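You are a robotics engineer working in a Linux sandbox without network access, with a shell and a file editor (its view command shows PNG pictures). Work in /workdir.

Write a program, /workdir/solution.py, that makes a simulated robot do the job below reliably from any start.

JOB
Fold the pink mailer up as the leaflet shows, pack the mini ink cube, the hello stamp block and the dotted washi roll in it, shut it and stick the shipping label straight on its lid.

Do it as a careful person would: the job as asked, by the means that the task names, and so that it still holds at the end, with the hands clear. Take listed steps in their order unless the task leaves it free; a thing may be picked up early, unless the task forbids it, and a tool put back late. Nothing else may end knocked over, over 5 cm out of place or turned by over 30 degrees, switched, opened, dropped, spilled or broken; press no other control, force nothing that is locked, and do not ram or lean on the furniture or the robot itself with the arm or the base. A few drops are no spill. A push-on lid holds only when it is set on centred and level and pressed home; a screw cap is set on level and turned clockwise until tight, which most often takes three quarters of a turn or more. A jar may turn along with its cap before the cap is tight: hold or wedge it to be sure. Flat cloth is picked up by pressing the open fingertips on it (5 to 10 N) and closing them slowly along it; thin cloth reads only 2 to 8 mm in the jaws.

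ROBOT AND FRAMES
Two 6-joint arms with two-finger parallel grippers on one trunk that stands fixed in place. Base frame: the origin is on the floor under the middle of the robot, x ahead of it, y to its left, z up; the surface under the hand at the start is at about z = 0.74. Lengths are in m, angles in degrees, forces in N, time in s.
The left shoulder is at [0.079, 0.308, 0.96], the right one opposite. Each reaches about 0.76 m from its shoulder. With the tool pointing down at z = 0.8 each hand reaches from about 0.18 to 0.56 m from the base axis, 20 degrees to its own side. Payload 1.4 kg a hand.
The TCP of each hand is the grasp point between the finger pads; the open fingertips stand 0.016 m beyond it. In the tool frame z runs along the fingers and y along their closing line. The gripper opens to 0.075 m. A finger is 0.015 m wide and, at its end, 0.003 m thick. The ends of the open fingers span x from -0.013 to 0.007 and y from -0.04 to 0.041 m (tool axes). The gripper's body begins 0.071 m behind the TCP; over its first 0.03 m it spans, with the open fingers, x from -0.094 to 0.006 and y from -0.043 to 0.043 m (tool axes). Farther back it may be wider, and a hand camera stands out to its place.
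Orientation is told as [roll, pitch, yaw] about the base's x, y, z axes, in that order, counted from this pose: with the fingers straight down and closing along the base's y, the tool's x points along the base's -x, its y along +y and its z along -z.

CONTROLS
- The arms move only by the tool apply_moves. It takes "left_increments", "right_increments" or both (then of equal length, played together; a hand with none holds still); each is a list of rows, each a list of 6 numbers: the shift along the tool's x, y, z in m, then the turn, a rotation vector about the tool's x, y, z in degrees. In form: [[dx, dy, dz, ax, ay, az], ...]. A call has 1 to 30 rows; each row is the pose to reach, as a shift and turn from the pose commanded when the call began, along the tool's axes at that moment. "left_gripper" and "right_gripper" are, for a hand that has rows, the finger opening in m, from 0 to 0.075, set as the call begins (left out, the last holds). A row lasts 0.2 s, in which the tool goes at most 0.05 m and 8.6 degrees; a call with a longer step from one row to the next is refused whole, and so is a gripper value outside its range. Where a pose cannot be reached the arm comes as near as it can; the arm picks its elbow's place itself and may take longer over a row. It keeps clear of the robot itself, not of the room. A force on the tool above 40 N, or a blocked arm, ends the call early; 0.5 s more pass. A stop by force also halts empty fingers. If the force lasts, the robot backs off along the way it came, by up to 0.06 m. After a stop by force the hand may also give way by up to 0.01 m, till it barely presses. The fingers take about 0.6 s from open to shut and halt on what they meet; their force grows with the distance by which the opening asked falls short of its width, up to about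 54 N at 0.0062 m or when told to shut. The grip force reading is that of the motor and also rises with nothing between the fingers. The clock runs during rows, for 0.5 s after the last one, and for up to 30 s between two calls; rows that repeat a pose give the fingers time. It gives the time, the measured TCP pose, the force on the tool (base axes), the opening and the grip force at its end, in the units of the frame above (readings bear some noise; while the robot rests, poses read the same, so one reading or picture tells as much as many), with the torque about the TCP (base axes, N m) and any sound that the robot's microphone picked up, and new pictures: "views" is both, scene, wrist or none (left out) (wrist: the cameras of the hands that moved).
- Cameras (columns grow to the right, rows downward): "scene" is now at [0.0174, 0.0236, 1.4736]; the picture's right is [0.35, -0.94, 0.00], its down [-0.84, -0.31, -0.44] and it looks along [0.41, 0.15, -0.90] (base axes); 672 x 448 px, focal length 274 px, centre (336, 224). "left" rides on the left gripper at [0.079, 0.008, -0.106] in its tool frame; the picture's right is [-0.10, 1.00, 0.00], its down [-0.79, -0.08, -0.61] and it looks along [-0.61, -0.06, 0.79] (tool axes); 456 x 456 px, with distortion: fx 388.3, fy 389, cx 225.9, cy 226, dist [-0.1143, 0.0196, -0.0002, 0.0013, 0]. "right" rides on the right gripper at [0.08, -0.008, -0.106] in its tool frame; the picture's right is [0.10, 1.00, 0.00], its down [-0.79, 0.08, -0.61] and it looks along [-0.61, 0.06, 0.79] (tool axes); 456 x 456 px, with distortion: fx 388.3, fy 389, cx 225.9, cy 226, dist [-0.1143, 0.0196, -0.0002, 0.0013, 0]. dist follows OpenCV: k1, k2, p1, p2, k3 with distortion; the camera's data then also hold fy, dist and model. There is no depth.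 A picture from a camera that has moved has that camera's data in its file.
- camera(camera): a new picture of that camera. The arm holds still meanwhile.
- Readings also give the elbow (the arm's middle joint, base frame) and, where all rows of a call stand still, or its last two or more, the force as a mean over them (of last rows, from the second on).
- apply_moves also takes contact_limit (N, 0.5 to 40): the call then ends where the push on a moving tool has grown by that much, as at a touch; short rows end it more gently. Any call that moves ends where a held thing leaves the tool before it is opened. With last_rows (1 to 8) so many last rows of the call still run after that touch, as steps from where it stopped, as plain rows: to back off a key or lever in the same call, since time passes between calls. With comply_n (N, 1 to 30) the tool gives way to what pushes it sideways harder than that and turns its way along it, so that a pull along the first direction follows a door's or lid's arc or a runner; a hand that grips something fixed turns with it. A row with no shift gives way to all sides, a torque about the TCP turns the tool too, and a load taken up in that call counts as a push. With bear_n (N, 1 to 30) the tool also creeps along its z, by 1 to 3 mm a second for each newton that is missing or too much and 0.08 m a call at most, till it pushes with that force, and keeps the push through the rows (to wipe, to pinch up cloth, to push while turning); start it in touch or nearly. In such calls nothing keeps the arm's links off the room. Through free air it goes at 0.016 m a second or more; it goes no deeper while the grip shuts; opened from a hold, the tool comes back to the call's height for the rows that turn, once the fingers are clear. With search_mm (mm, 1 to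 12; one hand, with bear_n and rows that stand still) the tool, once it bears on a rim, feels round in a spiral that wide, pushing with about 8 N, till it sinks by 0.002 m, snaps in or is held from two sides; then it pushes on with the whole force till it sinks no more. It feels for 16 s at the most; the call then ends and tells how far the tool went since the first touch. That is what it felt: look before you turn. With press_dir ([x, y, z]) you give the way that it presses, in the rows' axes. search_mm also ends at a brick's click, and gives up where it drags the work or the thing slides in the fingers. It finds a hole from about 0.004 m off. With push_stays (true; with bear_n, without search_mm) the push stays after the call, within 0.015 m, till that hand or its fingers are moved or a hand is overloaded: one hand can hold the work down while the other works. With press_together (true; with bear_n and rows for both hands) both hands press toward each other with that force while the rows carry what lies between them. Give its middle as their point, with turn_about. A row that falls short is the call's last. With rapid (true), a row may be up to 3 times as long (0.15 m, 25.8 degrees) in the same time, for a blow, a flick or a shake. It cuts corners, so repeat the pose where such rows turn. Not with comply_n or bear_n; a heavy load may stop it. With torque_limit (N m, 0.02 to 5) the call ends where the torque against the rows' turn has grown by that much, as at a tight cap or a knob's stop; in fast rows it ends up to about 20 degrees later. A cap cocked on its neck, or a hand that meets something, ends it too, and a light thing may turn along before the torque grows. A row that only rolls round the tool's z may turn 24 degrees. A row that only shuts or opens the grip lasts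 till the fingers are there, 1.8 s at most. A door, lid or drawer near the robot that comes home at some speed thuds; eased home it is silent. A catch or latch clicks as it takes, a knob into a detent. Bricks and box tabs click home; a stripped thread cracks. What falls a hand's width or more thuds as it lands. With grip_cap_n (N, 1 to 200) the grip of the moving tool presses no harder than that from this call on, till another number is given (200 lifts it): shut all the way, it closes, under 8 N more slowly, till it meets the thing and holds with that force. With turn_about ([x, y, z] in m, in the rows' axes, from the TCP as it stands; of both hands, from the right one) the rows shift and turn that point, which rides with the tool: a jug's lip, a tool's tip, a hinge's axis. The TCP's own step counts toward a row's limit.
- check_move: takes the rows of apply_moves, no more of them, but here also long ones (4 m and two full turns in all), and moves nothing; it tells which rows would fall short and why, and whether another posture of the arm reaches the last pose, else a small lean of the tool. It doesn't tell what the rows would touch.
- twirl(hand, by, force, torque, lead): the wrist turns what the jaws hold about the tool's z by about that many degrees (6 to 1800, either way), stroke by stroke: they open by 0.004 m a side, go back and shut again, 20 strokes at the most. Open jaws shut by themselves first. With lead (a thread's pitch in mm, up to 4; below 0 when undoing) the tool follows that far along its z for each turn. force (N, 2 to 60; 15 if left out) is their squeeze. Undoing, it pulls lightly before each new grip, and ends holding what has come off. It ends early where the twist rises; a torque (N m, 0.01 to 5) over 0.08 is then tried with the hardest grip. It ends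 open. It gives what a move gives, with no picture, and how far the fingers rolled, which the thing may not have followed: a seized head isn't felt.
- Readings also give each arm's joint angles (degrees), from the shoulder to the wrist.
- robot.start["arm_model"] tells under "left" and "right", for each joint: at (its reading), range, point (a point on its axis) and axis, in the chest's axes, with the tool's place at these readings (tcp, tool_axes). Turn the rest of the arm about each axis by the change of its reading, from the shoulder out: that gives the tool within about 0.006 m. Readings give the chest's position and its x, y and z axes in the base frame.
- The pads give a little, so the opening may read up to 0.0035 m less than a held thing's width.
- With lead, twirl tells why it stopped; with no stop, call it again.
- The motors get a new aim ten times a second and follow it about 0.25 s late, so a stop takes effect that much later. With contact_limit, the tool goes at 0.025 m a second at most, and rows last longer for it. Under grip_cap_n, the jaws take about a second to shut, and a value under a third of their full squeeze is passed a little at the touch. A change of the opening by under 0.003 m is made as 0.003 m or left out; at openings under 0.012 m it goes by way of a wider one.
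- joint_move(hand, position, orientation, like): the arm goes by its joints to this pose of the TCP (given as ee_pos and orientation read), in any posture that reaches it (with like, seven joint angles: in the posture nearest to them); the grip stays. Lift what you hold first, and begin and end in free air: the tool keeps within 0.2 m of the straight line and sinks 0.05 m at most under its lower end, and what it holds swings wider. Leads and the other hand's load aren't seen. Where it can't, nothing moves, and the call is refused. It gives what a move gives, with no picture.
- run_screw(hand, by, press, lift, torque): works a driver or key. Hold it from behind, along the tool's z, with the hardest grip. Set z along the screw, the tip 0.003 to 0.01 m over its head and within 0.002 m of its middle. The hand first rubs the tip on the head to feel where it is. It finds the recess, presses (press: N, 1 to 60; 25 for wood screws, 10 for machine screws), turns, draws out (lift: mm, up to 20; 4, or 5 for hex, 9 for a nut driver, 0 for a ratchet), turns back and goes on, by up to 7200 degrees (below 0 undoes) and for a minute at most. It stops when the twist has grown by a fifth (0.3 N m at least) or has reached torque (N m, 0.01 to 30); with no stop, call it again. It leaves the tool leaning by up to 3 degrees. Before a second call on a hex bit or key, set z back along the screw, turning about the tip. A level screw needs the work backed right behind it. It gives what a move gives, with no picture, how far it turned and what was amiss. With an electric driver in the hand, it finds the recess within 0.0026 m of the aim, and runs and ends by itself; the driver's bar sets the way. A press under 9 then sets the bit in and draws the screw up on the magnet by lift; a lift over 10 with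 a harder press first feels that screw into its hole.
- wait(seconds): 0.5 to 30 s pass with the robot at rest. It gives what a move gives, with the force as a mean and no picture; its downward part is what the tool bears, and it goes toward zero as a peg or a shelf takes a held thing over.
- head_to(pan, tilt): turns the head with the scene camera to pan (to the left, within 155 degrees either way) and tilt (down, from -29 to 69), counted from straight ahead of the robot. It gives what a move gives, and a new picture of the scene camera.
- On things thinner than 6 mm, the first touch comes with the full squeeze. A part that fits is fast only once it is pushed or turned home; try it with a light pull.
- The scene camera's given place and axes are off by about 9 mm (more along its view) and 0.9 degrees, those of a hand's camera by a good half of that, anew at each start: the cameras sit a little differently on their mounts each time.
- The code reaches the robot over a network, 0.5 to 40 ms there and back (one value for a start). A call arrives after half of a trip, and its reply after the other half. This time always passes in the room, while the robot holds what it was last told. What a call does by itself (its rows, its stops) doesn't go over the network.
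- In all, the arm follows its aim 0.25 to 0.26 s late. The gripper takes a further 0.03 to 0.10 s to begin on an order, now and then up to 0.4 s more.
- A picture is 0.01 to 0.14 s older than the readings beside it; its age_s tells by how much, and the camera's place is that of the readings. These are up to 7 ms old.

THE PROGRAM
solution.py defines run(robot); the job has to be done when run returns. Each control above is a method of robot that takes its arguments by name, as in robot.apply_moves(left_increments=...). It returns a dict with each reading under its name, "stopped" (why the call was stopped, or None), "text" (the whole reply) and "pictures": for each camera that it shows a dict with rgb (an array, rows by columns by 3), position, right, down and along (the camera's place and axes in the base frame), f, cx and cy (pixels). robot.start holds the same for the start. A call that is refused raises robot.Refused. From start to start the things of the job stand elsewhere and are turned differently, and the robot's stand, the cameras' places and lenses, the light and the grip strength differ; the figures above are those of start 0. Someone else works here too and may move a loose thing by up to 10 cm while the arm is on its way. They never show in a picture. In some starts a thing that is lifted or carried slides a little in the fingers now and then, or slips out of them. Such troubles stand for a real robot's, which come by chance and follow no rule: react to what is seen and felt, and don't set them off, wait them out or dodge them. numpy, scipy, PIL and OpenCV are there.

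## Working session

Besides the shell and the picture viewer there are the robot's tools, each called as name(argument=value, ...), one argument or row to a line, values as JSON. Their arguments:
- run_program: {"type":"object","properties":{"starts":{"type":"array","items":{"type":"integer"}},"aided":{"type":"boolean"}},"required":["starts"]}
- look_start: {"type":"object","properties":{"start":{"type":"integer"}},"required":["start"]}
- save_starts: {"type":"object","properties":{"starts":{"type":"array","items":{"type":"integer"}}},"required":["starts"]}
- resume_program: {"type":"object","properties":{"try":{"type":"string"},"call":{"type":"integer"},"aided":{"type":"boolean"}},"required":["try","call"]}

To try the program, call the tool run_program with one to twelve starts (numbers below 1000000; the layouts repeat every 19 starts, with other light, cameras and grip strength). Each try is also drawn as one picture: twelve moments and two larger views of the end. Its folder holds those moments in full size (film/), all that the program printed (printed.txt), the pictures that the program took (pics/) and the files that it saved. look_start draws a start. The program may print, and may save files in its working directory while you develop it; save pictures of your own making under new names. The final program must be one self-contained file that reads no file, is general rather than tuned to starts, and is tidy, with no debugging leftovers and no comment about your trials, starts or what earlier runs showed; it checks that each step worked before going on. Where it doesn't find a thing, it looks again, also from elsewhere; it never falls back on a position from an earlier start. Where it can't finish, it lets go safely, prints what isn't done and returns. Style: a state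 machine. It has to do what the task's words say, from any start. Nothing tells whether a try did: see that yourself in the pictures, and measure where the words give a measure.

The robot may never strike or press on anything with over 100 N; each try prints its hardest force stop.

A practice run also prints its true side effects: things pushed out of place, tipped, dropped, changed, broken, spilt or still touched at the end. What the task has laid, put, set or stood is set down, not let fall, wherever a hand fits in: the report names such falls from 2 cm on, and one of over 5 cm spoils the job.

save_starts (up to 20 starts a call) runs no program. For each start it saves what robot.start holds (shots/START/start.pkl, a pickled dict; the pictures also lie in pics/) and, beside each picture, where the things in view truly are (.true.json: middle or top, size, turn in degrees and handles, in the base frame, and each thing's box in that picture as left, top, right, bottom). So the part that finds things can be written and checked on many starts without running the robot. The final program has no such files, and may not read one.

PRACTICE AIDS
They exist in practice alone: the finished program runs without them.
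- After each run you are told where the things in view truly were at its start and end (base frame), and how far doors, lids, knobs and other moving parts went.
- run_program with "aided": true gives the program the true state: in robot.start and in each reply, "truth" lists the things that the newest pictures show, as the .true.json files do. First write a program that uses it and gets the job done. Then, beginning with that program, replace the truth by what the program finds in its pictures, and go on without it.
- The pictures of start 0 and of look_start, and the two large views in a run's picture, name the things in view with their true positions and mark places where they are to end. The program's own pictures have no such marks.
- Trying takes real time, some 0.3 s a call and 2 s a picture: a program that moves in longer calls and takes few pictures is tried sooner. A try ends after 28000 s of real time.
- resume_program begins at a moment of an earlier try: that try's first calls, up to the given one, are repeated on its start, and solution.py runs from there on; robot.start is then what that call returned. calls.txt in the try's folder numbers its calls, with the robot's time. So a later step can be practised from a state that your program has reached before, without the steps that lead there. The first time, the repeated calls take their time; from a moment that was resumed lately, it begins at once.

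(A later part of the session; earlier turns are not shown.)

resume_program(
  try="056_start1",
  call=343,
  aided=true,
)

```text
start 1: the program ran to its end; ended at 575 s after 46 calls; force stops 0; side effects: km box right roll is still touched; picture: runs/057_start1/film.png
truly, at the start (base frame, m): pink mailer middle [0.352, 0.001, 0.75], turned -89.0 degrees; mini ink cube middle [0.571, 0.204, 0.758], turned 100.0 degrees; pink mailer inside top [0.356, 0.001, 0.752], turned -89.0 degrees; hello stamp block middle [0.514, 0.273, 0.758], turned 81.0 degrees; dotted washi roll middle [0.395, 0.386, 0.757], turned 137.0 degrees; shipping label middle [0.446, -0.313, 0.824], turned -89.0 degrees; pink mailer right front ear middle [0.277, -0.102, 0.75], turned to -0.0 degrees (shut 90.0, open 0.0); pink mailer front wall middle [0.274, 0.0, 0.75], turned to 0.0 degrees (shut 90.0, open 0.0); pink mailer right outer wall middle [0.353, -0.109, 0.75], turned to 0.0 degrees (shut 90.0, open 0.0); pink mailer right wall top middle [0.354, -0.139, 0.75], turned to -0.0 degrees (shut 90.0, open 0.0); pink mailer right inner wall middle [0.354, -0.168, 0.75], turned to -0.0 degrees (shut 90.0, open 0.0); pink mailer right back ear middle [0.43, -0.1, 0.75], turned to 0.0 degrees (shut 90.0, open 0.0); pink mailer left front ear middle [0.274, 0.102, 0.75], turned to -0.0 degrees (shut 90.0, open 0.0); pink mailer back wall middle [0.43, 0.002, 0.75], turned to -0.0 degrees (shut 90.0, open 0.0); green project mat middle [0.427, 0.002, 0.744], turned -89.0 degrees; pink mailer left inner wall middle [0.35, 0.17, 0.75], turned to -0.0 degrees (shut 90.0, open 0.0)
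truly, at the end (base frame, m): pink mailer middle [0.353, 0.003, 0.75], turned -90.0 degrees; mini ink cube middle [0.572, 0.204, 0.758], turned 100.0 degrees; pink mailer inside top [0.357, 0.003, 0.752], turned -90.0 degrees; hello stamp block middle [0.514, 0.273, 0.758], turned 81.0 degrees; dotted washi roll middle [0.395, 0.386, 0.757], turned 137.0 degrees; shipping label middle [0.446, -0.313, 0.824], turned -89.0 degrees; pink mailer right wall top middle [0.352, -0.076, 0.804], turned to 82.0 degrees (shut 90.0, open 0.0); pink mailer right outer wall middle [0.352, -0.08, 0.777], turned to 90.5 degrees (shut 90.0, open 0.0); pink mailer right inner wall middle [0.353, -0.073, 0.779], turned to 97.2 degrees (shut 90.0, open 0.0); pink mailer right front ear middle [0.323, -0.077, 0.776], turned to 90.0 degrees (shut 90.0, open 0.0); pink mailer right lid wing middle [0.378, -0.068, 0.851], turned to 92.9 degrees (shut 90.0, open 0.0); pink mailer right back ear middle [0.381, -0.077, 0.775], turned to 90.0 degrees (shut 90.0, open 0.0); pink mailer tuck flap middle [0.37, 0.003, 0.91], turned to 63.0 degrees (shut 90.0, open 0.0); pink mailer front wall middle [0.301, 0.003, 0.777], turned to 89.4 degrees (shut 90.0, open 0.0); pink mailer lid middle [0.398, 0.003, 0.853], turned to 6.4 degrees (shut 90.0, open 0.0); pink mailer left lid wing middle [0.38, 0.075, 0.851], turned to 87.7 degrees (shut 90.0, open 0.0)
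truly, parts that move: pink mailer right front ear turns from 90 (shut) to 0 (open) degrees: -0 at the start, -0 to 90 on the way, 90 at the end; pink mailer front wall turns from 90 (shut) to 0 (open) degrees: 0 at the start, 0 to 91.4 on the way, 89.4 at the end; pink mailer right outer wall turns from 90 (shut) to 0 (open) degrees: 0 at the start, 0 to 90.5 on the way, 90.5 at the end; pink mailer right wall top turns from 90 (shut) to 0 (open) degrees: -0 at the start, -0 to 82 on the way, 82 at the end; pink mailer right inner wall turns from 90 (shut) to 0 (open) degrees: -0 at the start, -0 to 97.2 on the way, 97.2 at the end; pink mailer right back ear turns from 90 (shut) to 0 (open) degrees: 0 at the start, 0 to 90 on the way, 90 at the end; pink mailer left front ear turns from 90 (shut) to 0 (open) degrees: -0 at the start, -0 to 89.4 on the way, 89.4 at the end; pink mailer back wall turns from 90 (shut) to 0 (open) degrees: -0 at the start, -0 to 91.5 on the way, 90.6 at the end
```

```bash
cd /workdir && dev/lg
```

```text
[353] (7, 108)[ 1.3  0.  -6.3] l[ 11.5  -3.7 144.1] e[-1.6  1.6 -1.5] g0.0 T353,3,0 lid:10 flap:107 lw:88 rw:93
[355] (45, 108)[ 4.7  0.  -4.4] l[-15.9  -2.5 110.8] e[17.8  2.8  6.9] g0.0 T353,3,0 back:92 lid:21 flap:123 lw:88 rw:93
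[357] (55, 108)[ 5.4  0.  -3.5] l[-23.9   5.1  89.5] e[16.6 10.4  0.9] g0.0 T353,3,0 z1 t0 lid:6 flap:63 lw:88 rw:93
[359] (62, 108)[ 5.8  0.  -2.9] l[-24.    3.5  82.9] e[19.8  8.8  5.6] g0.0 T353,3,0 z1 t0 lid:6 flap:63 lw:88 rw:93
[361] (70, 106)[ 5.7  0.  -2. ] l[-23.9   0.6  73.4] e[22.7  5.9  9.2] g0.0 T353,3,0 z1 t0 lid:6 flap:63 lw:88 rw:93
[363] (78, 104)[ 5.5  0.  -1.2] l[-23.6  -2.9  63.3] e[24.   2.4 12.6] g0.0 T353,3,0 z1 t0 lid:6 lw:88 rw:93
[365] off l[-57.6  -3.1  58.5] e[2.  2.2 1.9] g0.0 T353,3,0 z1 t0 lid:6 rw:93
[369] look slr box [352.6   3.1  -0.3] T353,3,0 z1 t0 agr 0.49/380 lid=6 flap=45 lw=87 rw=93(93)
== checkpoint 369 in t=539.8
[372] above l[-32.2  -4.4 111.1] e[-1.5  0.9 -1.6] g0.0 T353,3,0 lid:6 flap:63 lw:88 rw:93
[374] z70 f2 l[-38.3   2.3  64.1] e[-7.6  7.6 -8.6] g0.0 T353,3,0 z1 t0 lid:6 rw:93
[376] z60 f3 l[-40.1   4.9  50.8] e[ -9.4  10.2 -11.9] g0.0 T353,3,0 z1 t0 rw:93
[378] z56 f3 l[-40.5   5.5  46.6] e[ -9.7  10.8 -12.2] g0.0 T353,3,0 z1 t0 rw:93
[380] z56 f10 l[-42.3  10.8  39.4] e[-11.6  16.1 -19.3] g0.0 T353,3,0 rw:93
[383] off l[-31.5  -5.7  90.8] e[-0.7 -0.4 -1.9] g0.0 T353,3,0 lid:6 flap:63 lw:88 rw:93
[385] 20s l[-31.   -5.2  90.8] e[-0.2  0.1 -2. ] g0.0 T353,3,0 lid:6 flap:63 lw:88 rw:93
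[389] look slr box [352.6   2.9  -0.4] T353,3,0 agr 0.49/310 lid=6(6) flap=63(63) lw=88(88) rw=93(93)
== checkpoint 389 shut t=574.6
```

```bash
cd /workdir && python - <<'E'
s=open('src/50_motion.py').read()
s=s.replace("JOINT_SPRING = vec(80, 80, 80, 10, 10, 10)  # N m per radian","JOINT_GIVE = np.degrees(1 / vec(80, 80, 80, 10, 10, 10))  # degrees per N m")
s=s.replace("""        self.push = np.zeros(3)
        self.in_step = False
""","""        self.push = np.zeros(3)
        self.in_step = False

    def levers(self):
        chain = Chain(self.hand, self.goal)
        return chain.levers(chain.pose[:3, 3]) / 1000

    def give(self):
        \"\"\"How far the joints are told to go beyond the goal for the sake of the push.\"\"\"
        return self.levers() @ self.push * (JOINT_GIVE + JOINT_FLEX)
""").replace("""        self.goal = read_joints(reply, hand)
""","""        self.hand = hand
        self.goal = read_joints(reply, hand)
""")
s=s.replace("""    def pose(self, hand):
        \"\"\"Where the hand is.\"\"\"
        return self.chain(hand, read_joints(self.reply, hand)).pose
""","""    def torques(self, hand):
        arm = self.arms[hand]
        return (arm.goal + arm.give() - read_joints(self.reply, hand)) / JOINT_GIVE

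    def force(self, hand):
        \"\"\"What the fingertips exert, told from how far the soft joints are held back.\"\"\"
        levers = self.arms[hand].levers()
        return np.linalg.solve(levers.T * JOINT_GIVE @ levers, levers.T * JOINT_GIVE @ self.torques(hand))

    def joints(self, hand):
        return read_joints(self.reply, hand) - JOINT_FLEX * self.torques(hand)

    def pose(self, hand):
        \"\"\"Where the hand is.\"\"\"
        return self.chain(hand, self.joints(hand)).pose
""")
s=s.replace("{hand: read_joints(self.reply, hand) for hand in HANDS},","{hand: self.joints(hand) for hand in HANDS},")
s=s.replace("""        give = np.degrees(Chain(hand, q).levers(Chain(hand, q).pose[:3, 3]) @ push / 1000 / JOINT_SPRING)
        lead = JOINT_DRAG * heading + arm.trim + give
""","""        lead = JOINT_DRAG * heading + arm.trim + arm.give()
""")
open('src/50_motion.py','w').write(s)
s=open('dev/harness.py').read()
s=s.replace("    return job\ndef st(","    for h in HANDS: job.body.arms[h].hand=h\n    return job\ndef st(").replace(""" g{b.gap(h):.1f}" for h in hands)""",""" F{B[:3,:3]@b.force(h)} g{b.gap(h):.1f}" for h in hands)""")
open('dev/harness.py','w').write(s)
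s=open('dev/strokes.py').read()
a=s.index("    for Q in(((2,55,40,20)"); b=s.index("    h.go(shifted(h.here(),vec(-12,0,6)))")
s=s[:a]+"""    Q=((2,55,40,20),(5,65,100,70),(7,80,130,130),(7,95,120,150),(7,fm,120,150))
    h.path([P(*q[:2]) for q in Q],[F(*q) for q in Q],speed=40); h.b.view('scene'); h.st('flap'); l0=7
    for l,f in((15,fm),(23,fm),(31,fm),(39,fm),(47,fm),(54,fm),(60,fm),(66,fm),(72,106),(78,104)):
        push=turn(-(l-l0)*EY)@h.force(); l0=l
        h.path([P(l,f)],[push],speed=40); h.st(str(l))
"""+s[b:]
s=s.replace("    def wait(s,t)","    def force(s): return (s.b.force(s.h)@s.j.tracker.box[:3,:3])*(1,SIDE[s.h],1)\n    def wait(s,t)")
open('dev/strokes.py','w').write(s)
E
dev/build.py dev/e5.py runs/056_start1/c0343.pkl
```

```text
(no output)
```

resume_program(
  try="056_start1",
  call=343,
  aided=true,
)

```text
start 1: the program ran to its end; ended at 577 s after 46 calls; force stops 0; side effects: km box right roll is still touched; picture: runs/058_start1/film.png
truly, at the start (base frame, m): pink mailer middle [0.352, 0.001, 0.75], turned -89.0 degrees; mini ink cube middle [0.571, 0.204, 0.758], turned 100.0 degrees; pink mailer inside top [0.356, 0.001, 0.752], turned -89.0 degrees; hello stamp block middle [0.514, 0.273, 0.758], turned 81.0 degrees; dotted washi roll middle [0.395, 0.386, 0.757], turned 137.0 degrees; shipping label middle [0.446, -0.313, 0.824], turned -89.0 degrees; pink mailer right front ear middle [0.277, -0.102, 0.75], turned to -0.0 degrees (shut 90.0, open 0.0); pink mailer front wall middle [0.274, 0.0, 0.75], turned to 0.0 degrees (shut 90.0, open 0.0); pink mailer right outer wall middle [0.353, -0.109, 0.75], turned to 0.0 degrees (shut 90.0, open 0.0); pink mailer right wall top middle [0.354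, -0.139, 0.75], turned to -0.0 degrees (shut 90.0, open 0.0); pink mailer right inner wall middle [0.354, -0.168, 0.75], turned to -0.0 degrees (shut 90.0, open 0.0); pink mailer right back ear middle [0.43, -0.1, 0.75], turned to 0.0 degrees (shut 90.0, open 0.0); pink mailer left front ear middle [0.274, 0.102, 0.75], turned to -0.0 degrees (shut 90.0, open 0.0); pink mailer back wall middle [0.43, 0.002, 0.75], turned to -0.0 degrees (shut 90.0, open 0.0); green project mat middle [0.427, 0.002, 0.744], turned -89.0 degrees; pink mailer left inner wall middle [0.35, 0.17, 0.75], turned to -0.0 degrees (shut 90.0, open 0.0)
truly, at the end (base frame, m): pink mailer middle [0.353, 0.003, 0.75], turned -91.0 degrees; mini ink cube middle [0.572, 0.204, 0.758], turned 100.0 degrees; pink mailer inside top [0.357, 0.003, 0.752], turned -91.0 degrees; hello stamp block middle [0.514, 0.273, 0.758], turned 81.0 degrees; dotted washi roll middle [0.395, 0.386, 0.757], turned 137.0 degrees; shipping label middle [0.446, -0.313, 0.824], turned -89.0 degrees; pink mailer right wall top middle [0.353, -0.076, 0.804], turned to 82.0 degrees (shut 90.0, open 0.0); pink mailer right outer wall middle [0.352, -0.08, 0.777], turned to 90.5 degrees (shut 90.0, open 0.0); pink mailer right inner wall middle [0.353, -0.073, 0.779], turned to 97.2 degrees (shut 90.0, open 0.0); pink mailer right front ear middle [0.323, -0.077, 0.776], turned to 90.0 degrees (shut 90.0, open 0.0); pink mailer right lid wing middle [0.37, -0.068, 0.846], turned to 92.9 degrees (shut 90.0, open 0.0); pink mailer tuck flap middle [0.35, 0.003, 0.902], turned to 62.0 degrees (shut 90.0, open 0.0); pink mailer right back ear middle [0.382, -0.077, 0.776], turned to 90.0 degrees (shut 90.0, open 0.0); pink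 mailer lid middle [0.389, 0.003, 0.851], turned to 18.4 degrees (shut 90.0, open 0.0); pink mailer front wall middle [0.301, 0.003, 0.777], turned to 89.4 degrees (shut 90.0, open 0.0); pink mailer left lid wing middle [0.371, 0.076, 0.845], turned to 87.7 degrees (shut 90.0, open 0.0)
truly, parts that move: pink mailer right front ear turns from 90 (shut) to 0 (open) degrees: -0 at the start, -0 to 90 on the way, 90 at the end; pink mailer front wall turns from 90 (shut) to 0 (open) degrees: 0 at the start, 0 to 90.1 on the way, 89.4 at the end; pink mailer right outer wall turns from 90 (shut) to 0 (open) degrees: 0 at the start, 0 to 90.5 on the way, 90.5 at the end; pink mailer right wall top turns from 90 (shut) to 0 (open) degrees: -0 at the start, -0 to 82 on the way, 82 at the end; pink mailer right inner wall turns from 90 (shut) to 0 (open) degrees: -0 at the start, -0 to 97.2 on the way, 97.2 at the end; pink mailer right back ear turns from 90 (shut) to 0 (open) degrees: 0 at the start, 0 to 90 on the way, 90 at the end; pink mailer left front ear turns from 90 (shut) to 0 (open) degrees: -0 at the start, -0 to -0 on the way, -0 at the end; pink mailer back wall turns from 90 (shut) to 0 (open) degrees: -0 at the start, -0 to 91.3 on the way, 91.1 at the end
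```

```bash
cd /workdir && dev/lg
```

```text
[353] flap l[ 13.8  -3.9 148.3] e[0.7 1.4 2.6] F[ 1.5 -1.  -6.9] g0.0 T353,3,0 lid:11 flap:102 lw:88 rw:93
[354] 15 l[ 11.9  -4.  148. ] e[10.9  1.3  8.4] F[ 1.3 -1.6 -7.7] g0.0 T353,3,0 lid:12 flap:104 lw:88 rw:93
[355] 23 l[ -2.   -4.  139.6] e[8.  1.3 7.6] F[ 2.1 -2.6 -9.2] g0.0 T353,3,0 lid:22 flap:108 lw:88 rw:93
[356] 31 l[-22.9  -1.8 120.7] e[-3.1  3.5 -2.1] F[ 4.5 -3.4 -9.7] g0.0 T353,3,0 lid:39 flap:108 lw:88 rw:93
[357] 39 l[-30.   -1.8  99.9] e[ -1.7   3.5 -12.6] F[ 2.4 -0.4 -2.2] g0.0 T353,3,0 lid:40 flap:114 lw:88 rw:93
[358] 47 l[-29.2  -2.4  98.5] e[ 6.1  2.9 -2.5] F[-0.2  0.8  1.6] g0.0 T353,3,0 lid:38 flap:116 lw:88 rw:93
[359] 54 l[-36.7  -3.5  93.1] e[3.3 1.8 2.9] F[-0.  -0.1  0.1] g0.0 T353,3,0 lid:40 flap:112 lw:88 rw:93
[360] 60 l[-42.4  -4.2  79.7] e[ 0.6  1.1 -0.9] F[-0.3  0.1  0.6] g0.0 T353,3,0 z1 t0 lid:19 flap:67 lw:88 rw:93
[361] 66 l[-44.7  -3.9  70.3] e[ 0.3  1.4 -0.5] F[-0.2 -0.   0.5] g0.0 T353,3,0 z1 t0 lid:19 flap:64 lw:88 rw:93
[362] 72 l[-47.1  -5.6  60.8] e[-0.3 -0.3 -0. ] F[0.  0.1 0.3] g0.0 T353,3,0 z1 t0 lid:19 flap:64 lw:88 rw:93
[363] 78 l[-47.2  -5.1  50.4] e[ 0.4  0.2 -0.2] F[-0.   0.3  0.5] g0.0 T353,3,0 z1 t0 lid:19 flap:64 rw:93
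[365] off l[-60.   -5.   55.5] e[-0.4  0.3 -1.2] F[-0.1  0.4  0.7] g0.0 T353,3,0 z1 t0 lid:19 flap:64 rw:93
[369] look slr box [353.    2.7  -0.1] T353,3,0 z1 t0 agr 0.58/431 lid=19 flap=64(64) lw=87 rw=93(93)
== checkpoint 369 in t=542.4
[372] above l[-32.5  -4.9 110. ] e[-1.7  0.4 -2.7] F[-0.3  0.3  1.1] g0.0 T353,3,0 z1 t0 lid:19 flap:64 lw:88 rw:93
[374] z70 f2 l[-37.9   1.5  64.8] e[-7.2  6.8 -7.9] F[ 0.4  0.1 -0.3] g0.0 T353,3,0 lid:19 flap:74 rw:93
[376] z60 f3 l[-41.3   3.4  52.5] e[-10.5   8.7 -10.2] F[ 0.7  0.1 -0.9] g0.0 T353,3,0 lid:21 flap:85 rw:93
[378] z56 f3 l[-41.6   3.   50.1] e[-10.9   8.3  -8.7] F[ 1.2 -0.3 -2.1] g0.0 T353,3,0 lid:22 flap:89 rw:93
[380] z56 f10 l[-42.1   5.9  45.6] e[-11.3  11.2 -13.1] F[ 0.3  0.3 -6.6] g0.0 T353,3,0 flap:92 rw:93
[383] off l[-33.3  -4.3  91.1] e[-2.6  1.  -1.6] F[ 0.2 -0.1  0.1] g0.0 T353,3,0 lid:18 flap:62 lw:88 rw:93
[385] 20s l[-33.3  -4.3  91. ] e[-2.6  1.  -1.7] F[ 0.2 -0.   0.2] g0.0 T353,3,-1 back:88 lid:18 flap:62 lw:88 rw:93
[389] look slr box [353.    3.   -1.2] T353,3,-1 agr 0.65/386 back=88(88) lid=19(18) flap=62(62) lw=88(88) rw=93(93)
== checkpoint 389 shut t=577.1
```

```bash
cd /workdir && python - <<'E'
s=open('dev/strokes.py').read()
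a=s.index("def steer"); 
s=s[:a]+"""def steer(h,r=27,y=0,fm=108,g=36):
    def pt(l,f): return on('flap',(204.2+r,y,0),back=90,lid=l,flap=f)
    def H(p,lean,at): return St(p,90,(28,90),(lean,180),at=(6,at,0))
    def P(l,f): return H(pt(l,f),np.interp(l,(20,60),(22,38)),-g/2)
    def F(l,f,ml,mf):
        p=pt(l,f); a=p-vec(51.5,0,54.45); c=p-on('lid',(204.2,0,1.35),back=90,lid=l)
        fx,fz=np.linalg.solve([[-a[2],a[0]],[-c[2],c[0]]],[ml,mf]); return vec(fx,0,fz)
    h.swing(shifted(P(0,48),vec(0,90,25)),g); h.go(shifted(P(0,48),vec(6,0,14))); h.b.settle(h.h); h.go(P(0,48),speed=30)
    for Q in(((2,55,40,20),(5,65,100,70),(7,80,130,130),(7,98,120,150)),((15,98,170,150),(25,98,170,150),(35,100,170,150)),((45,104,170,150),(50,fm,170,155)),((56,fm,170,160),),((62,fm,170,160),),((68,fm,170,160),),((74,105,170,150),)):
        h.path([P(*q[:2]) for q in Q],[F(*q) for q in Q],speed=40); h.b.view(OTHER[h.h]); h.st(str(Q[-1][:2]))
    R=norm(place(h.here(),(6,g/2,0))-(51.5,y,54.45))
    T=lambda l,lean,gg:H(on('lid',(104.6+R,y,0),back=90,lid=l),lean,gg/2)
    h.go(T(76,15,g),push=(0,0,-3)); h.st('upright'); h.go(T(76,15,52),gap=52,push=(0,0,-3)); h.b.view(OTHER[h.h]); h.st('wide')
    for l,f in((83,4),(90,4),(90,8),(90,14)):
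        h.go(T(l,15,52),push=(0,0,-f),speed=30); h.b.view('scene'); h.st(f'{l} {f}')
    h.wait(5); h.go(T(90,15,52)); h.by(0,0,40); h.b.view('scene'); h.st('off'); h.wait(20); h.b.view('scene'); h.st('20s')
"""
open('dev/strokes.py','w').write(s)
E
cat > dev/e5.py <<'E'
def main(robot):
    j=restore(robot); b=j.body; L=W(j,'left'); R=W(j,'right'); b.view('scene')
    steer(L); sync(j,'scene','left','right',lid=90,flap=90); checkpoint(j,'shut')
E
dev/build.py dev/e5.py runs/056_start1/c0343.pkl && dev/py dev/dry.py; dev/py -c "
from lib import *
exec(open('dev/strokes.py').read()); print(St((0,0,0),90)[:3,1])"
```

```text
main:1148/steer:1137 l-flap 4[ 12. -27. -23.]
main:1148/steer:1139 l-flap 3[  9. -14. -42.]
main:1148/steer:1139 l-flap -5[  4. -26. -39.]
main:1148/steer:1139 l-flap 2[ 11. -28. -27.]
main:1148/steer:1139 l-flap -4[  0. -22. -28.]
main:1148/steer:1139 l-flap -4[  3. -20. -22.]
main:1148/steer:1139 l-flap -3[  3. -22. -22.]
main:1148/steer:1139 l-flap -2[  2. -20. -24.]
[ 1. -0.  0.]
```

resume_program(
  try="056_start1",
  call=343,
  aided=true,
)

```text
start 1: the program ran to its end; ended at 575 s after 43 calls; force stops 0; side effects: km box right roll is still touched; picture: runs/059_start1/film.png
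truly, at the start (base frame, m): pink mailer middle [0.352, 0.001, 0.75], turned -89.0 degrees; mini ink cube middle [0.571, 0.204, 0.758], turned 100.0 degrees; pink mailer inside top [0.356, 0.001, 0.752], turned -89.0 degrees; hello stamp block middle [0.514, 0.273, 0.758], turned 81.0 degrees; dotted washi roll middle [0.395, 0.386, 0.757], turned 137.0 degrees; shipping label middle [0.446, -0.313, 0.824], turned -89.0 degrees; pink mailer right front ear middle [0.277, -0.102, 0.75], turned to -0.0 degrees (shut 90.0, open 0.0); pink mailer front wall middle [0.274, 0.0, 0.75], turned to 0.0 degrees (shut 90.0, open 0.0); pink mailer right outer wall middle [0.353, -0.109, 0.75], turned to 0.0 degrees (shut 90.0, open 0.0); pink mailer right wall top middle [0.354, -0.139, 0.75], turned to -0.0 degrees (shut 90.0, open 0.0); pink mailer right inner wall middle [0.354, -0.168, 0.75], turned to -0.0 degrees (shut 90.0, open 0.0); pink mailer right back ear middle [0.43, -0.1, 0.75], turned to 0.0 degrees (shut 90.0, open 0.0); pink mailer left front ear middle [0.274, 0.102, 0.75], turned to -0.0 degrees (shut 90.0, open 0.0); pink mailer back wall middle [0.43, 0.002, 0.75], turned to -0.0 degrees (shut 90.0, open 0.0); green project mat middle [0.427, 0.002, 0.744], turned -89.0 degrees; pink mailer left inner wall middle [0.35, 0.17, 0.75], turned to -0.0 degrees (shut 90.0, open 0.0)
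truly, at the end (base frame, m): pink mailer middle [0.353, 0.003, 0.75], turned -90.0 degrees; mini ink cube middle [0.572, 0.204, 0.758], turned 100.0 degrees; hello stamp block middle [0.514, 0.273, 0.758], turned 81.0 degrees; dotted washi roll middle [0.395, 0.386, 0.757], turned 137.0 degrees; shipping label middle [0.446, -0.313, 0.824], turned -89.0 degrees; pink mailer right wall top middle [0.353, -0.076, 0.804], turned to 82.0 degrees (shut 90.0, open 0.0); pink mailer right outer wall middle [0.353, -0.08, 0.777], turned to 90.5 degrees (shut 90.0, open 0.0); pink mailer right inner wall middle [0.353, -0.073, 0.779], turned to 97.2 degrees (shut 90.0, open 0.0); pink mailer right front ear middle [0.323, -0.077, 0.776], turned to 90.0 degrees (shut 90.0, open 0.0); pink mailer lid middle [0.354, 0.003, 0.802], turned to 90.9 degrees (shut 90.0, open 0.0); pink mailer tuck flap middle [0.304, 0.003, 0.777], turned to 88.6 degrees (shut 90.0, open 0.0); pink mailer front wall middle [0.301, 0.003, 0.777], turned to 89.3 degrees (shut 90.0, open 0.0); pink mailer left wall top middle [0.354, 0.083, 0.804], turned to 79.9 degrees (shut 90.0, open 0.0); pink mailer left inner wall middle [0.354, 0.079, 0.779], turned to 99.2 degrees (shut 90.0, open 0.0); pink mailer back wall middle [0.404, 0.002, 0.777], turned to 91.1 degrees (shut 90.0, open 0.0); pink mailer left outer wall middle [0.354, 0.086, 0.777], turned to 89.6 degrees (shut 90.0, open 0.0)
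truly, parts that move: pink mailer right front ear turns from 90 (shut) to 0 (open) degrees: -0 at the start, -0 to 90 on the way, 90 at the end; pink mailer front wall turns from 90 (shut) to 0 (open) degrees: 0 at the start, 0 to 90 on the way, 89.3 at the end; pink mailer right outer wall turns from 90 (shut) to 0 (open) degrees: 0 at the start, 0 to 90.5 on the way, 90.5 at the end; pink mailer right wall top turns from 90 (shut) to 0 (open) degrees: -0 at the start, -0 to 82 on the way, 82 at the end; pink mailer right inner wall turns from 90 (shut) to 0 (open) degrees: -0 at the start, -0 to 97.2 on the way, 97.2 at the end; pink mailer right back ear turns from 90 (shut) to 0 (open) degrees: 0 at the start, 0 to 0 on the way, 0 at the end; pink mailer left front ear turns from 90 (shut) to 0 (open) degrees: -0 at the start, -0 to -0 on the way, -0 at the end; pink mailer back wall turns from 90 (shut) to 0 (open) degrees: -0 at the start, -0 to 91.4 on the way, 91.1 at the end
```

```bash
cd /workdir && dev/lg
```

```text
[353] (7, 98) l[ 25.4  -4.5 152.8] e[-3.2  0.8 -4.2] F[ 1.   0.4 -4.5] g36.4 T353,3,0 lid:10 flap:100 lw:88 rw:93
[355] (35, 100) l[ -5.   -5.4 133.3] e[ 6.1 -0.1  4.4] F[ 2.3 -0.1 -5. ] g36.4 T353,3,0 lid:30 flap:104 lw:88 rw:93
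[357] (50, 108) l[-17.4  -4.1 107.7] e[5.4 1.2 1.4] F[ 2.6  0.6 -2.6] g36.4 T353,3,0 lid:42 flap:113 lw:88 rw:93
[359] (56, 108) l[-15.3  -4.3 105.6] e[11.7  1.   8.1] F[ 2.4  0.2 -3.1] g36.7 T353,3,0 lid:41 flap:119 lw:88 rw:93
[361] (62, 108) l[-13.9  -4.3 101.4] e[16.1  0.9 13.2] F[ 2.3 -0.2 -3.3] g36.7 T353,3,0 lid:42 flap:124 lw:88 rw:93
[363] (68, 108) l[-10.8  -4.8  96.2] e[20.8  0.5 18. ] F[ 1.8 -0.3 -3.1] g36.0 T353,3,0 lid:44 flap:130 lw:88 rw:93
[365] (74, 105) l[-10.2  -5.6  90.5] e[23.5 -0.3 22.3] F[ 2.1 -1.  -4. ] g36.0 T353,3,0 lid:46 flap:134 lw:88 rw:93
[366] upright l[-29.7  -5.3  73.3] e[7.2 0.  1.8] F[-1.5  0.  -2.1] g36.4 T353,3,0 lid:70 flap:105 lw:88 rw:93
[368] wide l[-31.9  -4.9  71.8] e[12.8  0.4  2.5] F[-2.5  0.6 -1. ] g52.5 T353,3,0 lid:69 flap:104 lw:88 rw:93
[370] 83 4 l[-35.8  -4.6  61.5] e[10.7  0.7  0.8] F[-2.4  0.9 -1.4] g52.5 T353,3,0 back:92 lid:78 flap:99 lw:88 rw:93
[372] 90 4 l[-36.8  -4.3  53.9] e[10.3  1.   2.1] F[-1.9  0.3 -2.5] g52.5 T353,3,0 back:92 lid:86 flap:94 lw:89 rw:93
[374] 90 8 l[-40.2  -2.2  48.1] e[ 6.9  3.  -3.7] F[-2.6  1.4 -3.5] g52.8 T353,3,0 back:92 lid:91 flap:88 lw:89 rw:93
[376] 90 14 l[-40.3  -1.6  47.4] e[ 6.8  3.7 -4.4] F[-2.7  1.5 -9.1] g52.8 T353,3,0 back:92 lid:91 flap:88 lw:89 rw:93
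[380] off l[-46.2  -3.6  90.3] e[ 1.   1.7 -1.5] F[-0.6  0.   0.8] g52.5 T353,3,0 lid:91 flap:88 lw:89 rw:93
[382] 20s l[-46.2  -3.6  90.2] e[ 1.   1.7 -1.6] F[-0.6  0.   0.9] g52.5 T353,3,0 lid:91 flap:89 lw:89 rw:93
[386] look slr box [353.2   2.5  -0.4] T353,3,0 agr 0.51/319 lid=91(91) flap=89(89) lw=89 rw=93
== checkpoint 386 shut t=574.9
```

```bash
cd /workdir && ls shots/1 shots/1/pics; python - <<'E'
import json,glob
seen=set()
for f in sorted(glob.glob('shots/1/pics/*.true.json')+glob.glob('shots/0/pics/*.true.json')):
    for t in json.load(open(f)) if isinstance(json.load(open(f)),list) else json.load(open(f))['things']:
        if t['name'] not in seen and not t['name'].startswith('pink mailer '): seen.add(t['name']); print(t)
E
dev/py -c "
import pickle
for t in pickle.load(open('runs/059_start1/u0386.pkl','rb'))['truth']:
    if 'label' in t['name'] or 'goal' in t['name'] or t['name'].endswith('lid'): print(t)"; dev/mont.py 3 0.9 runs/059_start1/o0386l.jpg runs/059_start1/o0386r.jpg runs/059_start1/o0386s.jpg
```

```text
shots/1:
pics
start.pkl

shots/1/pics:
000_left.json
000_left.png
000_left.true.json
000_right.json
000_right.png
000_right.true.json
000_scene.json
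000_scene.png
000_scene.true.json
{'name': 'pink mailer', 'centre': [0.348, 0.098, 0.75], 'size': [0.166, 0.103, 0.003], 'yaw': -86.0, 'tilt': 0, 'foot_top_z': [0.749, 0.752]}
{'name': 'mini ink cube', 'centre': [0.437, 0.487, 0.758], 'size': [0.042, 0.042, 0.018], 'yaw': -99.0, 'tilt': 0, 'foot_top_z': [0.749, 0.767], 'box': [259, 147, 312, 195]}
{'name': 'hello stamp block', 'centre': [0.502, 0.32, 0.758], 'size': [0.052, 0.034, 0.019], 'yaw': 161.0, 'tilt': 0, 'foot_top_z': [0.749, 0.768], 'box': [115, 223, 147, 273]}
{'name': 'dotted washi roll', 'centre': [0.361, 0.406, 0.757], 'size': [0.042, 0.04, 0.017], 'yaw': 118.0, 'tilt': 0, 'foot_top_z': [0.749, 0.766], 'box': [153, 77, 208, 135]}
{'name': 'shipping label', 'centre': [0.397, -0.196, 0.824], 'size': [0.05, 0.075, 0.0], 'yaw': -90.0, 'tilt': 0, 'foot_top_z': [0.824, 0.825]}
{'name': 'green project mat', 'centre': [0.382, 0.119, 0.744], 'size': [0.8, 0.42, 0.009], 'yaw': -90.0, 'tilt': 0, 'foot_top_z': [0.74, 0.749], 'box': [-13, -14, 319, 302]}
{'name': 'shipping label', 'centre': [0.446, -0.313, 0.824], 'size': [0.05, 0.075, 0.0], 'yaw': -89.0, 'tilt': 0, 'foot_top_z': [0.824, 0.825]}
{'name': 'pink mailer lid', 'centre': [0.354, 0.003, 0.802], 'moves': 'turns', 'axis': [-0.01, -1.0, 0.0], 'pivot': [0.404, 0.002, 0.803], 'now': 90.9, 'shut_open': [90.0, 0.0]}
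(410, 1230, 3)
```

View /workdir/tmp/m.png

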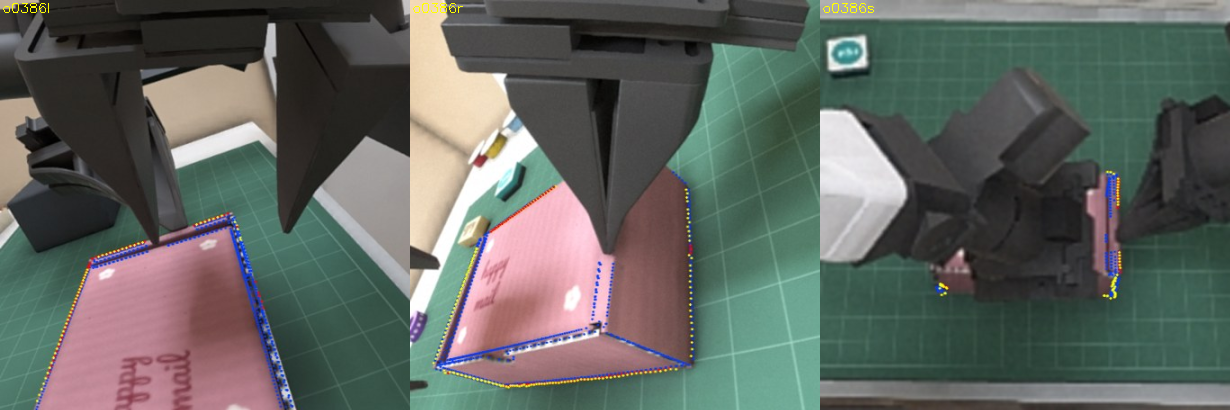

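```bash
cd /workdir && cat > dev/e5.py <<'E'
def main(robot):
    j=restore(robot); b=j.body; L=W(j,'left'); R=W(j,'right'); b.view('scene')
    R.go(R.here()); R.by(0,10,70); b.swing({'left':PARKED['left']}); checkpoint(j,'free'); b.view('scene')
    c=to_world(truth_now()[0]['shipping label']['centre']); log(c)
    for d,cam,lean,tow in(((0,0,50),180,0,0),((-40,0,20),180,30,180),((-20,70,30),-130,20,110),((-60,0,-30),-150,30,150)):
        b.swing({'right':stance(c+d,cam,lean,tow)},{'right':75}); b.view('right')
E
dev/build.py dev/e5.py runs/059_start1/c0386.pkl && dev/py dev/dry.py 2>&1 | tail -3
```

```text
    c=to_world(truth_now()[0]['shipping label']['centre']); log(c)
               ~~~~~~~~~~~~~~^^^^^^^^^^^^^^^^^^
KeyError: 'shipping label'
```

resume_program(
  try="059_start1",
  call=386,
  aided=true,
)

```text
start 1: the program ran to its end; ended at 593 s after 13 calls; force stops 0; side effects: km label is still touched; picture: runs/060_start1/film.png
truly, at the start (base frame, m): pink mailer middle [0.352, 0.001, 0.75], turned -89.0 degrees; mini ink cube middle [0.571, 0.204, 0.758], turned 100.0 degrees; pink mailer inside top [0.356, 0.001, 0.752], turned -89.0 degrees; hello stamp block middle [0.514, 0.273, 0.758], turned 81.0 degrees; dotted washi roll middle [0.395, 0.386, 0.757], turned 137.0 degrees; shipping label middle [0.446, -0.313, 0.824], turned -89.0 degrees; pink mailer right front ear middle [0.277, -0.102, 0.75], turned to -0.0 degrees (shut 90.0, open 0.0); pink mailer front wall middle [0.274, 0.0, 0.75], turned to 0.0 degrees (shut 90.0, open 0.0); pink mailer right outer wall middle [0.353, -0.109, 0.75], turned to 0.0 degrees (shut 90.0, open 0.0); pink mailer right wall top middle [0.354, -0.139, 0.75], turned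 to -0.0 degrees (shut 90.0, open 0.0); pink mailer right inner wall middle [0.354, -0.168, 0.75], turned to -0.0 degrees (shut 90.0, open 0.0); pink mailer right back ear middle [0.43, -0.1, 0.75], turned to 0.0 degrees (shut 90.0, open 0.0); pink mailer left front ear middle [0.274, 0.102, 0.75], turned to -0.0 degrees (shut 90.0, open 0.0); pink mailer back wall middle [0.43, 0.002, 0.75], turned to -0.0 degrees (shut 90.0, open 0.0); green project mat middle [0.427, 0.002, 0.744], turned -89.0 degrees; pink mailer left inner wall middle [0.35, 0.17, 0.75], turned to -0.0 degrees (shut 90.0, open 0.0)
truly, at the end (base frame, m): pink mailer middle [0.353, 0.004, 0.75], turned -91.0 degrees; mini ink cube middle [0.572, 0.204, 0.758], turned 100.0 degrees; hello stamp block middle [0.514, 0.273, 0.758], turned 81.0 degrees; dotted washi roll middle [0.395, 0.386, 0.757], turned 137.0 degrees; shipping label middle [0.447, -0.313, 0.82], turned -89.0 degrees; label feeder middle [0.492, -0.312, 0.786], turned -89.0 degrees; pink mailer right outer wall middle [0.353, -0.08, 0.777], turned to 89.5 degrees (shut 90.0, open 0.0); pink mailer right wall top middle [0.353, -0.076, 0.804], turned to 82.0 degrees (shut 90.0, open 0.0); pink mailer right inner wall middle [0.353, -0.072, 0.779], turned to 97.2 degrees (shut 90.0, open 0.0); pink mailer right front ear middle [0.323, -0.076, 0.776], turned to 89.9 degrees (shut 90.0, open 0.0); pink mailer right lid wing middle [0.353, -0.067, 0.783], turned to 92.9 degrees (shut 90.0, open 0.0); pink mailer back wall middle [0.404, 0.004, 0.777], turned to 91.1 degrees (shut 90.0, open 0.0); pink mailer lid middle [0.354, 0.004, 0.802], turned to 90.9 degrees (shut 90.0, open 0.0); green project mat middle [0.427, 0.002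, 0.744], turned -89.0 degrees; pink mailer tuck flap middle [0.305, 0.004, 0.777], turned to 88.6 degrees (shut 90.0, open 0.0); pink mailer front wall middle [0.302, 0.004, 0.777], turned to 89.3 degrees (shut 90.0, open 0.0)
truly, parts that move: pink mailer right front ear turns from 90 (shut) to 0 (open) degrees: -0 at the start, -0 to 90 on the way, 89.9 at the end; pink mailer front wall turns from 90 (shut) to 0 (open) degrees: 0 at the start, 0 to 90 on the way, 89.3 at the end; pink mailer right outer wall turns from 90 (shut) to 0 (open) degrees: 0 at the start, 0 to 90.5 on the way, 89.5 at the end; pink mailer right wall top turns from 90 (shut) to 0 (open) degrees: -0 at the start, -0 to 82 on the way, 82 at the end; pink mailer right inner wall turns from 90 (shut) to 0 (open) degrees: -0 at the start, -0 to 97.2 on the way, 97.2 at the end; pink mailer right back ear turns from 90 (shut) to 0 (open) degrees: 0 at the start, 0 to 0 on the way, 0 at the end; pink mailer left front ear turns from 90 (shut) to 0 (open) degrees: -0 at the start, -0 to -0 on the way, -0 at the end; pink mailer back wall turns from 90 (shut) to 0 (open) degrees: -0 at the start, -0 to 91.4 on the way, 91.1 at the end
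```

```bash
cd /workdir && dev/lg; dev/mont.py 4 0.8 $(ls $(dev/last)/pics/*right.png); python -c "
import cv2;print(cv2.imread('$(dev/last)/film.png').shape)"
```

```text
== checkpoint 390 free t=583.0
[ 446. -313.   75.]
(730, 1460, 3)
(1000, 1280, 3)
```

View /workdir/tmp/m.png

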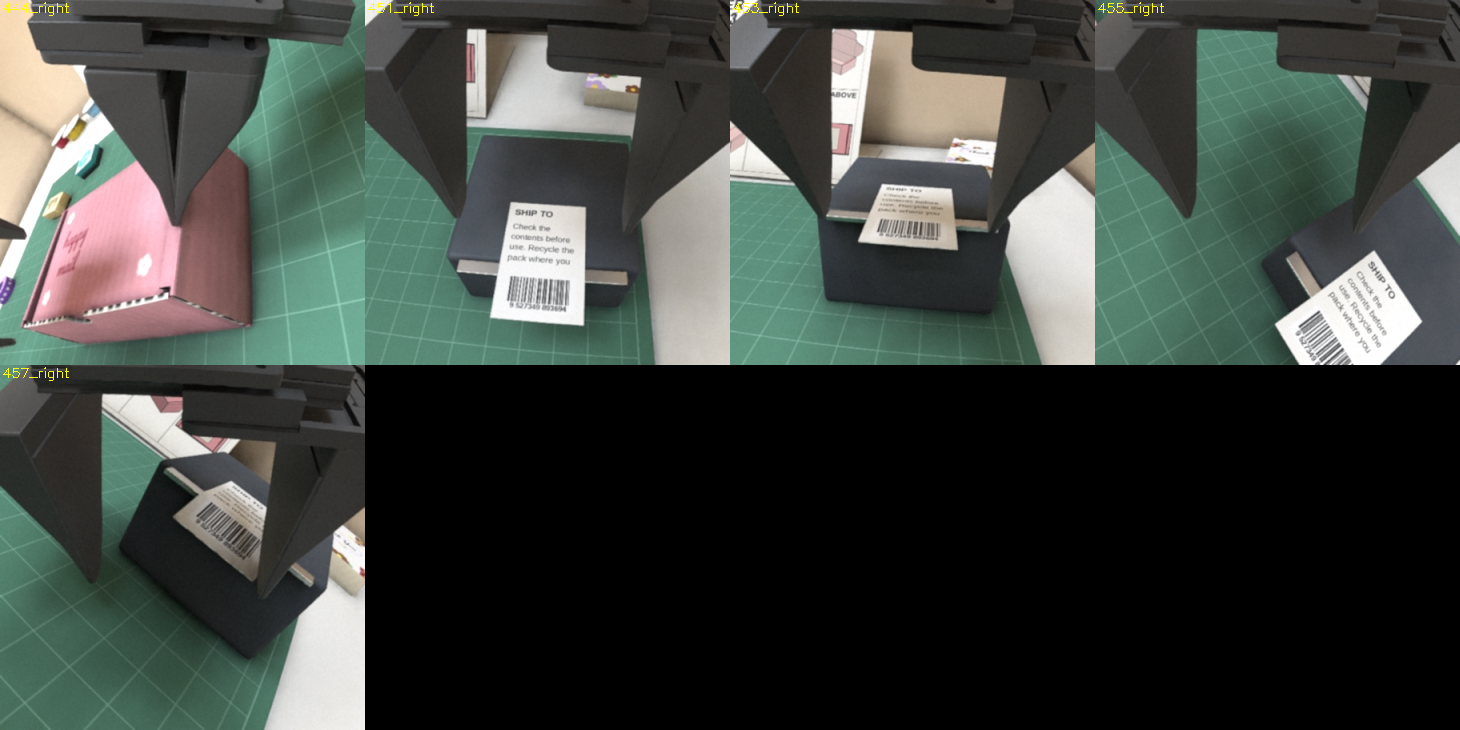

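```bash
cd /workdir && cat > dev/lay.py <<'E'
import json,glob,numpy as np
LAY={}
for s in range(19):
    d={}
    for f in sorted(glob.glob(f'/workdir/shots/{s}/pics/*.true.json')):
        J=json.load(open(f))
        for t in J if isinstance(J,list) else J['things']:
            if 'yaw' in t: d[t['name']]=(round(t['centre'][0]*1000),round(t['centre'][1]*1000),round((t['yaw']+270)%360-180))
    LAY[s]=d
E
cat > tmp/l.py <<'E'
from opt import *
from lay import LAY
def LP(x,y,z,yaw,phi,az,flip):
    # tool z points along azimuth az, closing direction vertical, then tilted by phi about the label's y axis
    zt=vec(cos(az),sin(az),0); xt=flip*vec(-sin(az),cos(az),0); R=np.array([xt,cross(zt,xt),zt]).T
    return frame((x,y,z),turn(yaw*EZ))@frame((-24,0,0),turn(phi*EY)@R)
PP=platepts(np.eye(4))
def sc(P,h='right'):
    q,r=solve_arm(h,P)
    if r<0: return r
    return min(r,min(hdist(h,P,20,PP)[0].min(),ddist(drums(h,Chain(h,q)),PP))-8)
if __name__=='__main__':
  for s,d in LAY.items(): print(s,*[(k.split()[-1],v) for k,v in d.items() if 'inside' not in k])
  for flip,azs in((1,(45,30,15,0)),(-1,(0,-15,-30,-45))):
    for az in azs:
      print('flip',flip,'az',az,end=': ')
      for phi in(15,25,35,45):
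        v=[sc(LP(*d['shipping label'][:2],75,d['shipping label'][2],phi,az,flip)) for d in LAY.values() if 'shipping label' in d]
        print(f'| phi{phi} {min(v):.0f}/{np.median(v):.0f} put',*[f'{sc(LP(X,-20,62,0,phi,az,flip)):.0f}' for X in(360,400)],end=' ')
      print()
E
dev/py tmp/l.py
```

```text
Traceback (most recent call last):
  File "/workdir/tmp/l.py", line 2, in <module>
    from lay import LAY
  File "/workdir/dev/lay.py", line 8, in <module>
    if 'yaw' in t: d[t['name']]=(round(t['centre'][0]*1000),round(t['centre'][1]*1000),round((t['yaw']+270)%360-180))
                                       ~^^^^^^^^^^
KeyError: 'centre'
```

```bash
cd /workdir && sed -i "s/if 'yaw' in t:/if 'yaw' in t and 'centre' in t:/" dev/lay.py && dev/py tmp/l.py | sed "s/[(),']//g"
```

```text
0 mailer 348 98 4 cube 437 487 -9 block 502 320 -109 roll 361 406 -152 label 397 -196 0 mat 382 119 0
1 mailer 352 1 1 cube 571 204 -170 block 514 273 171 roll 395 386 -133 label 446 -313 1 mat 427 2 1
2 mailer 341 43 -3 cube 498 384 74 block 541 198 -38 roll 280 331 -142 label 396 -226 1
3 mailer 244 58 1 cube 448 404 -46 block 343 413 78 roll 476 325 42 label 339 -256 1 mat 319 59 1
4 mailer 295 103 0 cube 412 479 122 block 394 366 179 roll 526 377 -35 label 385 -212 0 mat 370 103 0
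5 mailer 287 -31 0 cube 496 133 50 block 270 340 143 roll 304 220 -132 label 378 -345 0
6 mailer 377 34 -115 cube 418 385 -50 block 264 382 162 roll 537 180 80 label 396 -290 1 feeder 441 -289 1 mat 374 24 1
7 mailer 256 20 -1 cube 497 242 -179 block 347 230 88 roll 482 120 16 label 343 -296 -1
8 mailer 293 -16 0 cube 407 316 -80 block 334 298 -46 roll 516 162 -88 label 383 -331 0
9 mailer 394 2 1 cube 301 192 83 block 609 216 -156 roll 438 296 -56 label 490 -312 1 feeder 535 -311 1 mat 469 3 1
10 mailer 254 -219 -42 cube 367 56 -55 block 507 -19 159 roll 536 -205 11 label 38 -501 -45 leaflet 481 -501 -45
11 mailer 319 -81 -7 cube 203 204 56 block 421 188 173 roll 300 301 98 label 381 -309 -2
12 mailer 361 146 -14 cube 250 336 -31 block 501 469 -149 roll 519 283 54 label 428 -197 -1
13 mailer 279 40 4 cube 271 296 81 block 264 374 179 roll 369 250 168 label 337 -306 0 mat 322 9 0
14 mailer 477 15 -59 cube 322 149 36 block 491 210 -174 label 477 -369 -1 mat 468 -54 -1
15 mailer 424 -52 -149 cube 198 212 135 block 294 180 -72 roll 420 172 80 label 383 -375 -1 mat 374 -60 -1
16 mailer 437 53 -116 cube 251 228 131 block 445 405 -169 roll 523 264 16 label 428 -281 -2 mat 421 34 -2
17 mailer 356 47 52 cube 216 363 139 block 359 422 139 roll 475 342 -93 label 385 -231 0 mat 367 84 0
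18 mailer 470 14 -10 cube 478 261 -83 block 599 241 51 roll 341 332 -143 label 537 -295 0 mat 519 20 0
flip 1 az 45: | phi15 -13/9 put -31 -20 | phi25 -5/16 put -17 -6 | phi35 6/22 put -1 9 | phi45 10/28 put 2 8 
flip 1 az 30: | phi15 -34/-21 put -29 -20 | phi25 -17/9 put -10 -1 | phi35 0/19 put -13 5 | phi45 11/25 put 1 4 
flip 1 az 15: | phi15 -72/-28 put -14 -10 | phi25 -35/-3 put -27 -20 | phi35 -7/9 put -4 1 | phi45 1/16 put -7 -3 
flip 1 az 0: | phi15 -164/-46 put -3 -36 | phi25 -95/-8 put -14 -5 | phi35 -13/1 put -19 -11 | phi45 -3/9 put -21 -14 
flip -1 az 0: | phi15 -160/-29 put -44 -30 | phi25 -81/-9 put -23 4 | phi35 -26/7 put -1 22 | phi45 -44/14 put 23 50 
flip -1 az -15: | phi15 -53/-28 put -23 -8 | phi25 -30/4 put -12 14 | phi35 -39/17 put -1 24 | phi45 -61/24 put 23 42 
flip -1 az -30: | phi15 -34/-7 put -1 12 | phi25 -40/17 put 4 21 | phi35 -48/28 put 13 26 | phi45 -57/34 put 20 23 
flip -1 az -45: | phi15 -119/9 put -43 -40 | phi25 -114/16 put -34 -30 | phi35 -106/23 put -27 -25 | phi45 -88/29 put -22 -23 
```

```bash
cd /workdir && cat > tmp/l2.py <<'E'
import sys; sys.path.insert(0,'tmp')
from l import *
FE=np.array([(x,y,z) for x in np.arange(-14,100,10) for y in np.arange(-60,61,10) for z in((75,) if x>-14 else range(0,76,10))],float)
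BX=cloud(A(front=90,back=90,o=90,t=81,i=98,fe=90,be=90,w=90,lid=90,flap=90))
def full(x,y,z,yaw,phi,az,flip,obst,gap):
    P=LP(x,y,z,yaw,phi,az,flip); v=sc(P)
    if v<0: return v
    d,q=hdist('right',P,gap,obst); return min(v,2*d[q[:,2]<-12].min()+4,place(P,hskin('right',gap))[:,2].min())
C=[(f,az) for f in(1,-1) for az in range(-120,121,10)]
put={}
for f,az in C:
    put[f,az]=max((full(370,-20,64,0,phi,az,f,place(boxat(370,0,0),BX),6),phi) for phi in(15,25,35,45,55))
print('put',{k:(round(v[0]),v[1]) for k,v in put.items() if v[0]>0})
for s,d in LAY.items():
    x,y,yaw=d['shipping label']; ob=place(boxat(x,y,yaw),FE); print(s,x,y,end=': ')
    for f,az in C:
        if put[f,az][0]>5 or s==10:
            for phi in(5,15,25,35,45,55,65,75):
                v=full(x,y,75,yaw,phi,az,f,ob,20)
                if v>6: print(f'{f},{az}:{phi}',end=' '); break
    print()
E
dev/py tmp/l2.py; dev/mont.py 1 1.3 shots/10/pics/000_scene.png
```

```text
(582, 874, 3)Traceback (most recent call last):
  File "/workdir/tmp/l2.py", line 12, in <module>
    put[f,az]=max((full(370,-20,64,0,phi,az,f,place(boxat(370,0,0),BX),6),phi) for phi in(15,25,35,45,55))
              ~~~^^^^^^^^^^^^^^^^^^^^^^^^^^^^^^^^^^^^^^^^^^^^^^^^^^^^^^^^^^^^^^^^^^^^^^^^^^^^^^^^^^^^^^^^^
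  File "/workdir/tmp/l2.py", line 12, in <genexpr>
    put[f,az]=max((full(370,-20,64,0,phi,az,f,place(boxat(370,0,0),BX),6),phi) for phi in(15,25,35,45,55))
                   ~~~~^^^^^^^^^^^^^^^^^^^^^^^^^^^^^^^^^^^^^^^^^^^^^^^^^^
  File "/workdir/tmp/l2.py", line 8, in full
    d,q=hdist('right',P,gap,obst); return min(v,2*d[q[:,2]<-12].min()+4,place(P,hskin('right',gap))[:,2].min())
                                                  ~~~~~~~~~~~~~~~~~^^
    return umr_minimum(a, axis, None, out, keepdims, initial, where)
ValueError: zero-size array to reduction operation minimum which has no identity
```

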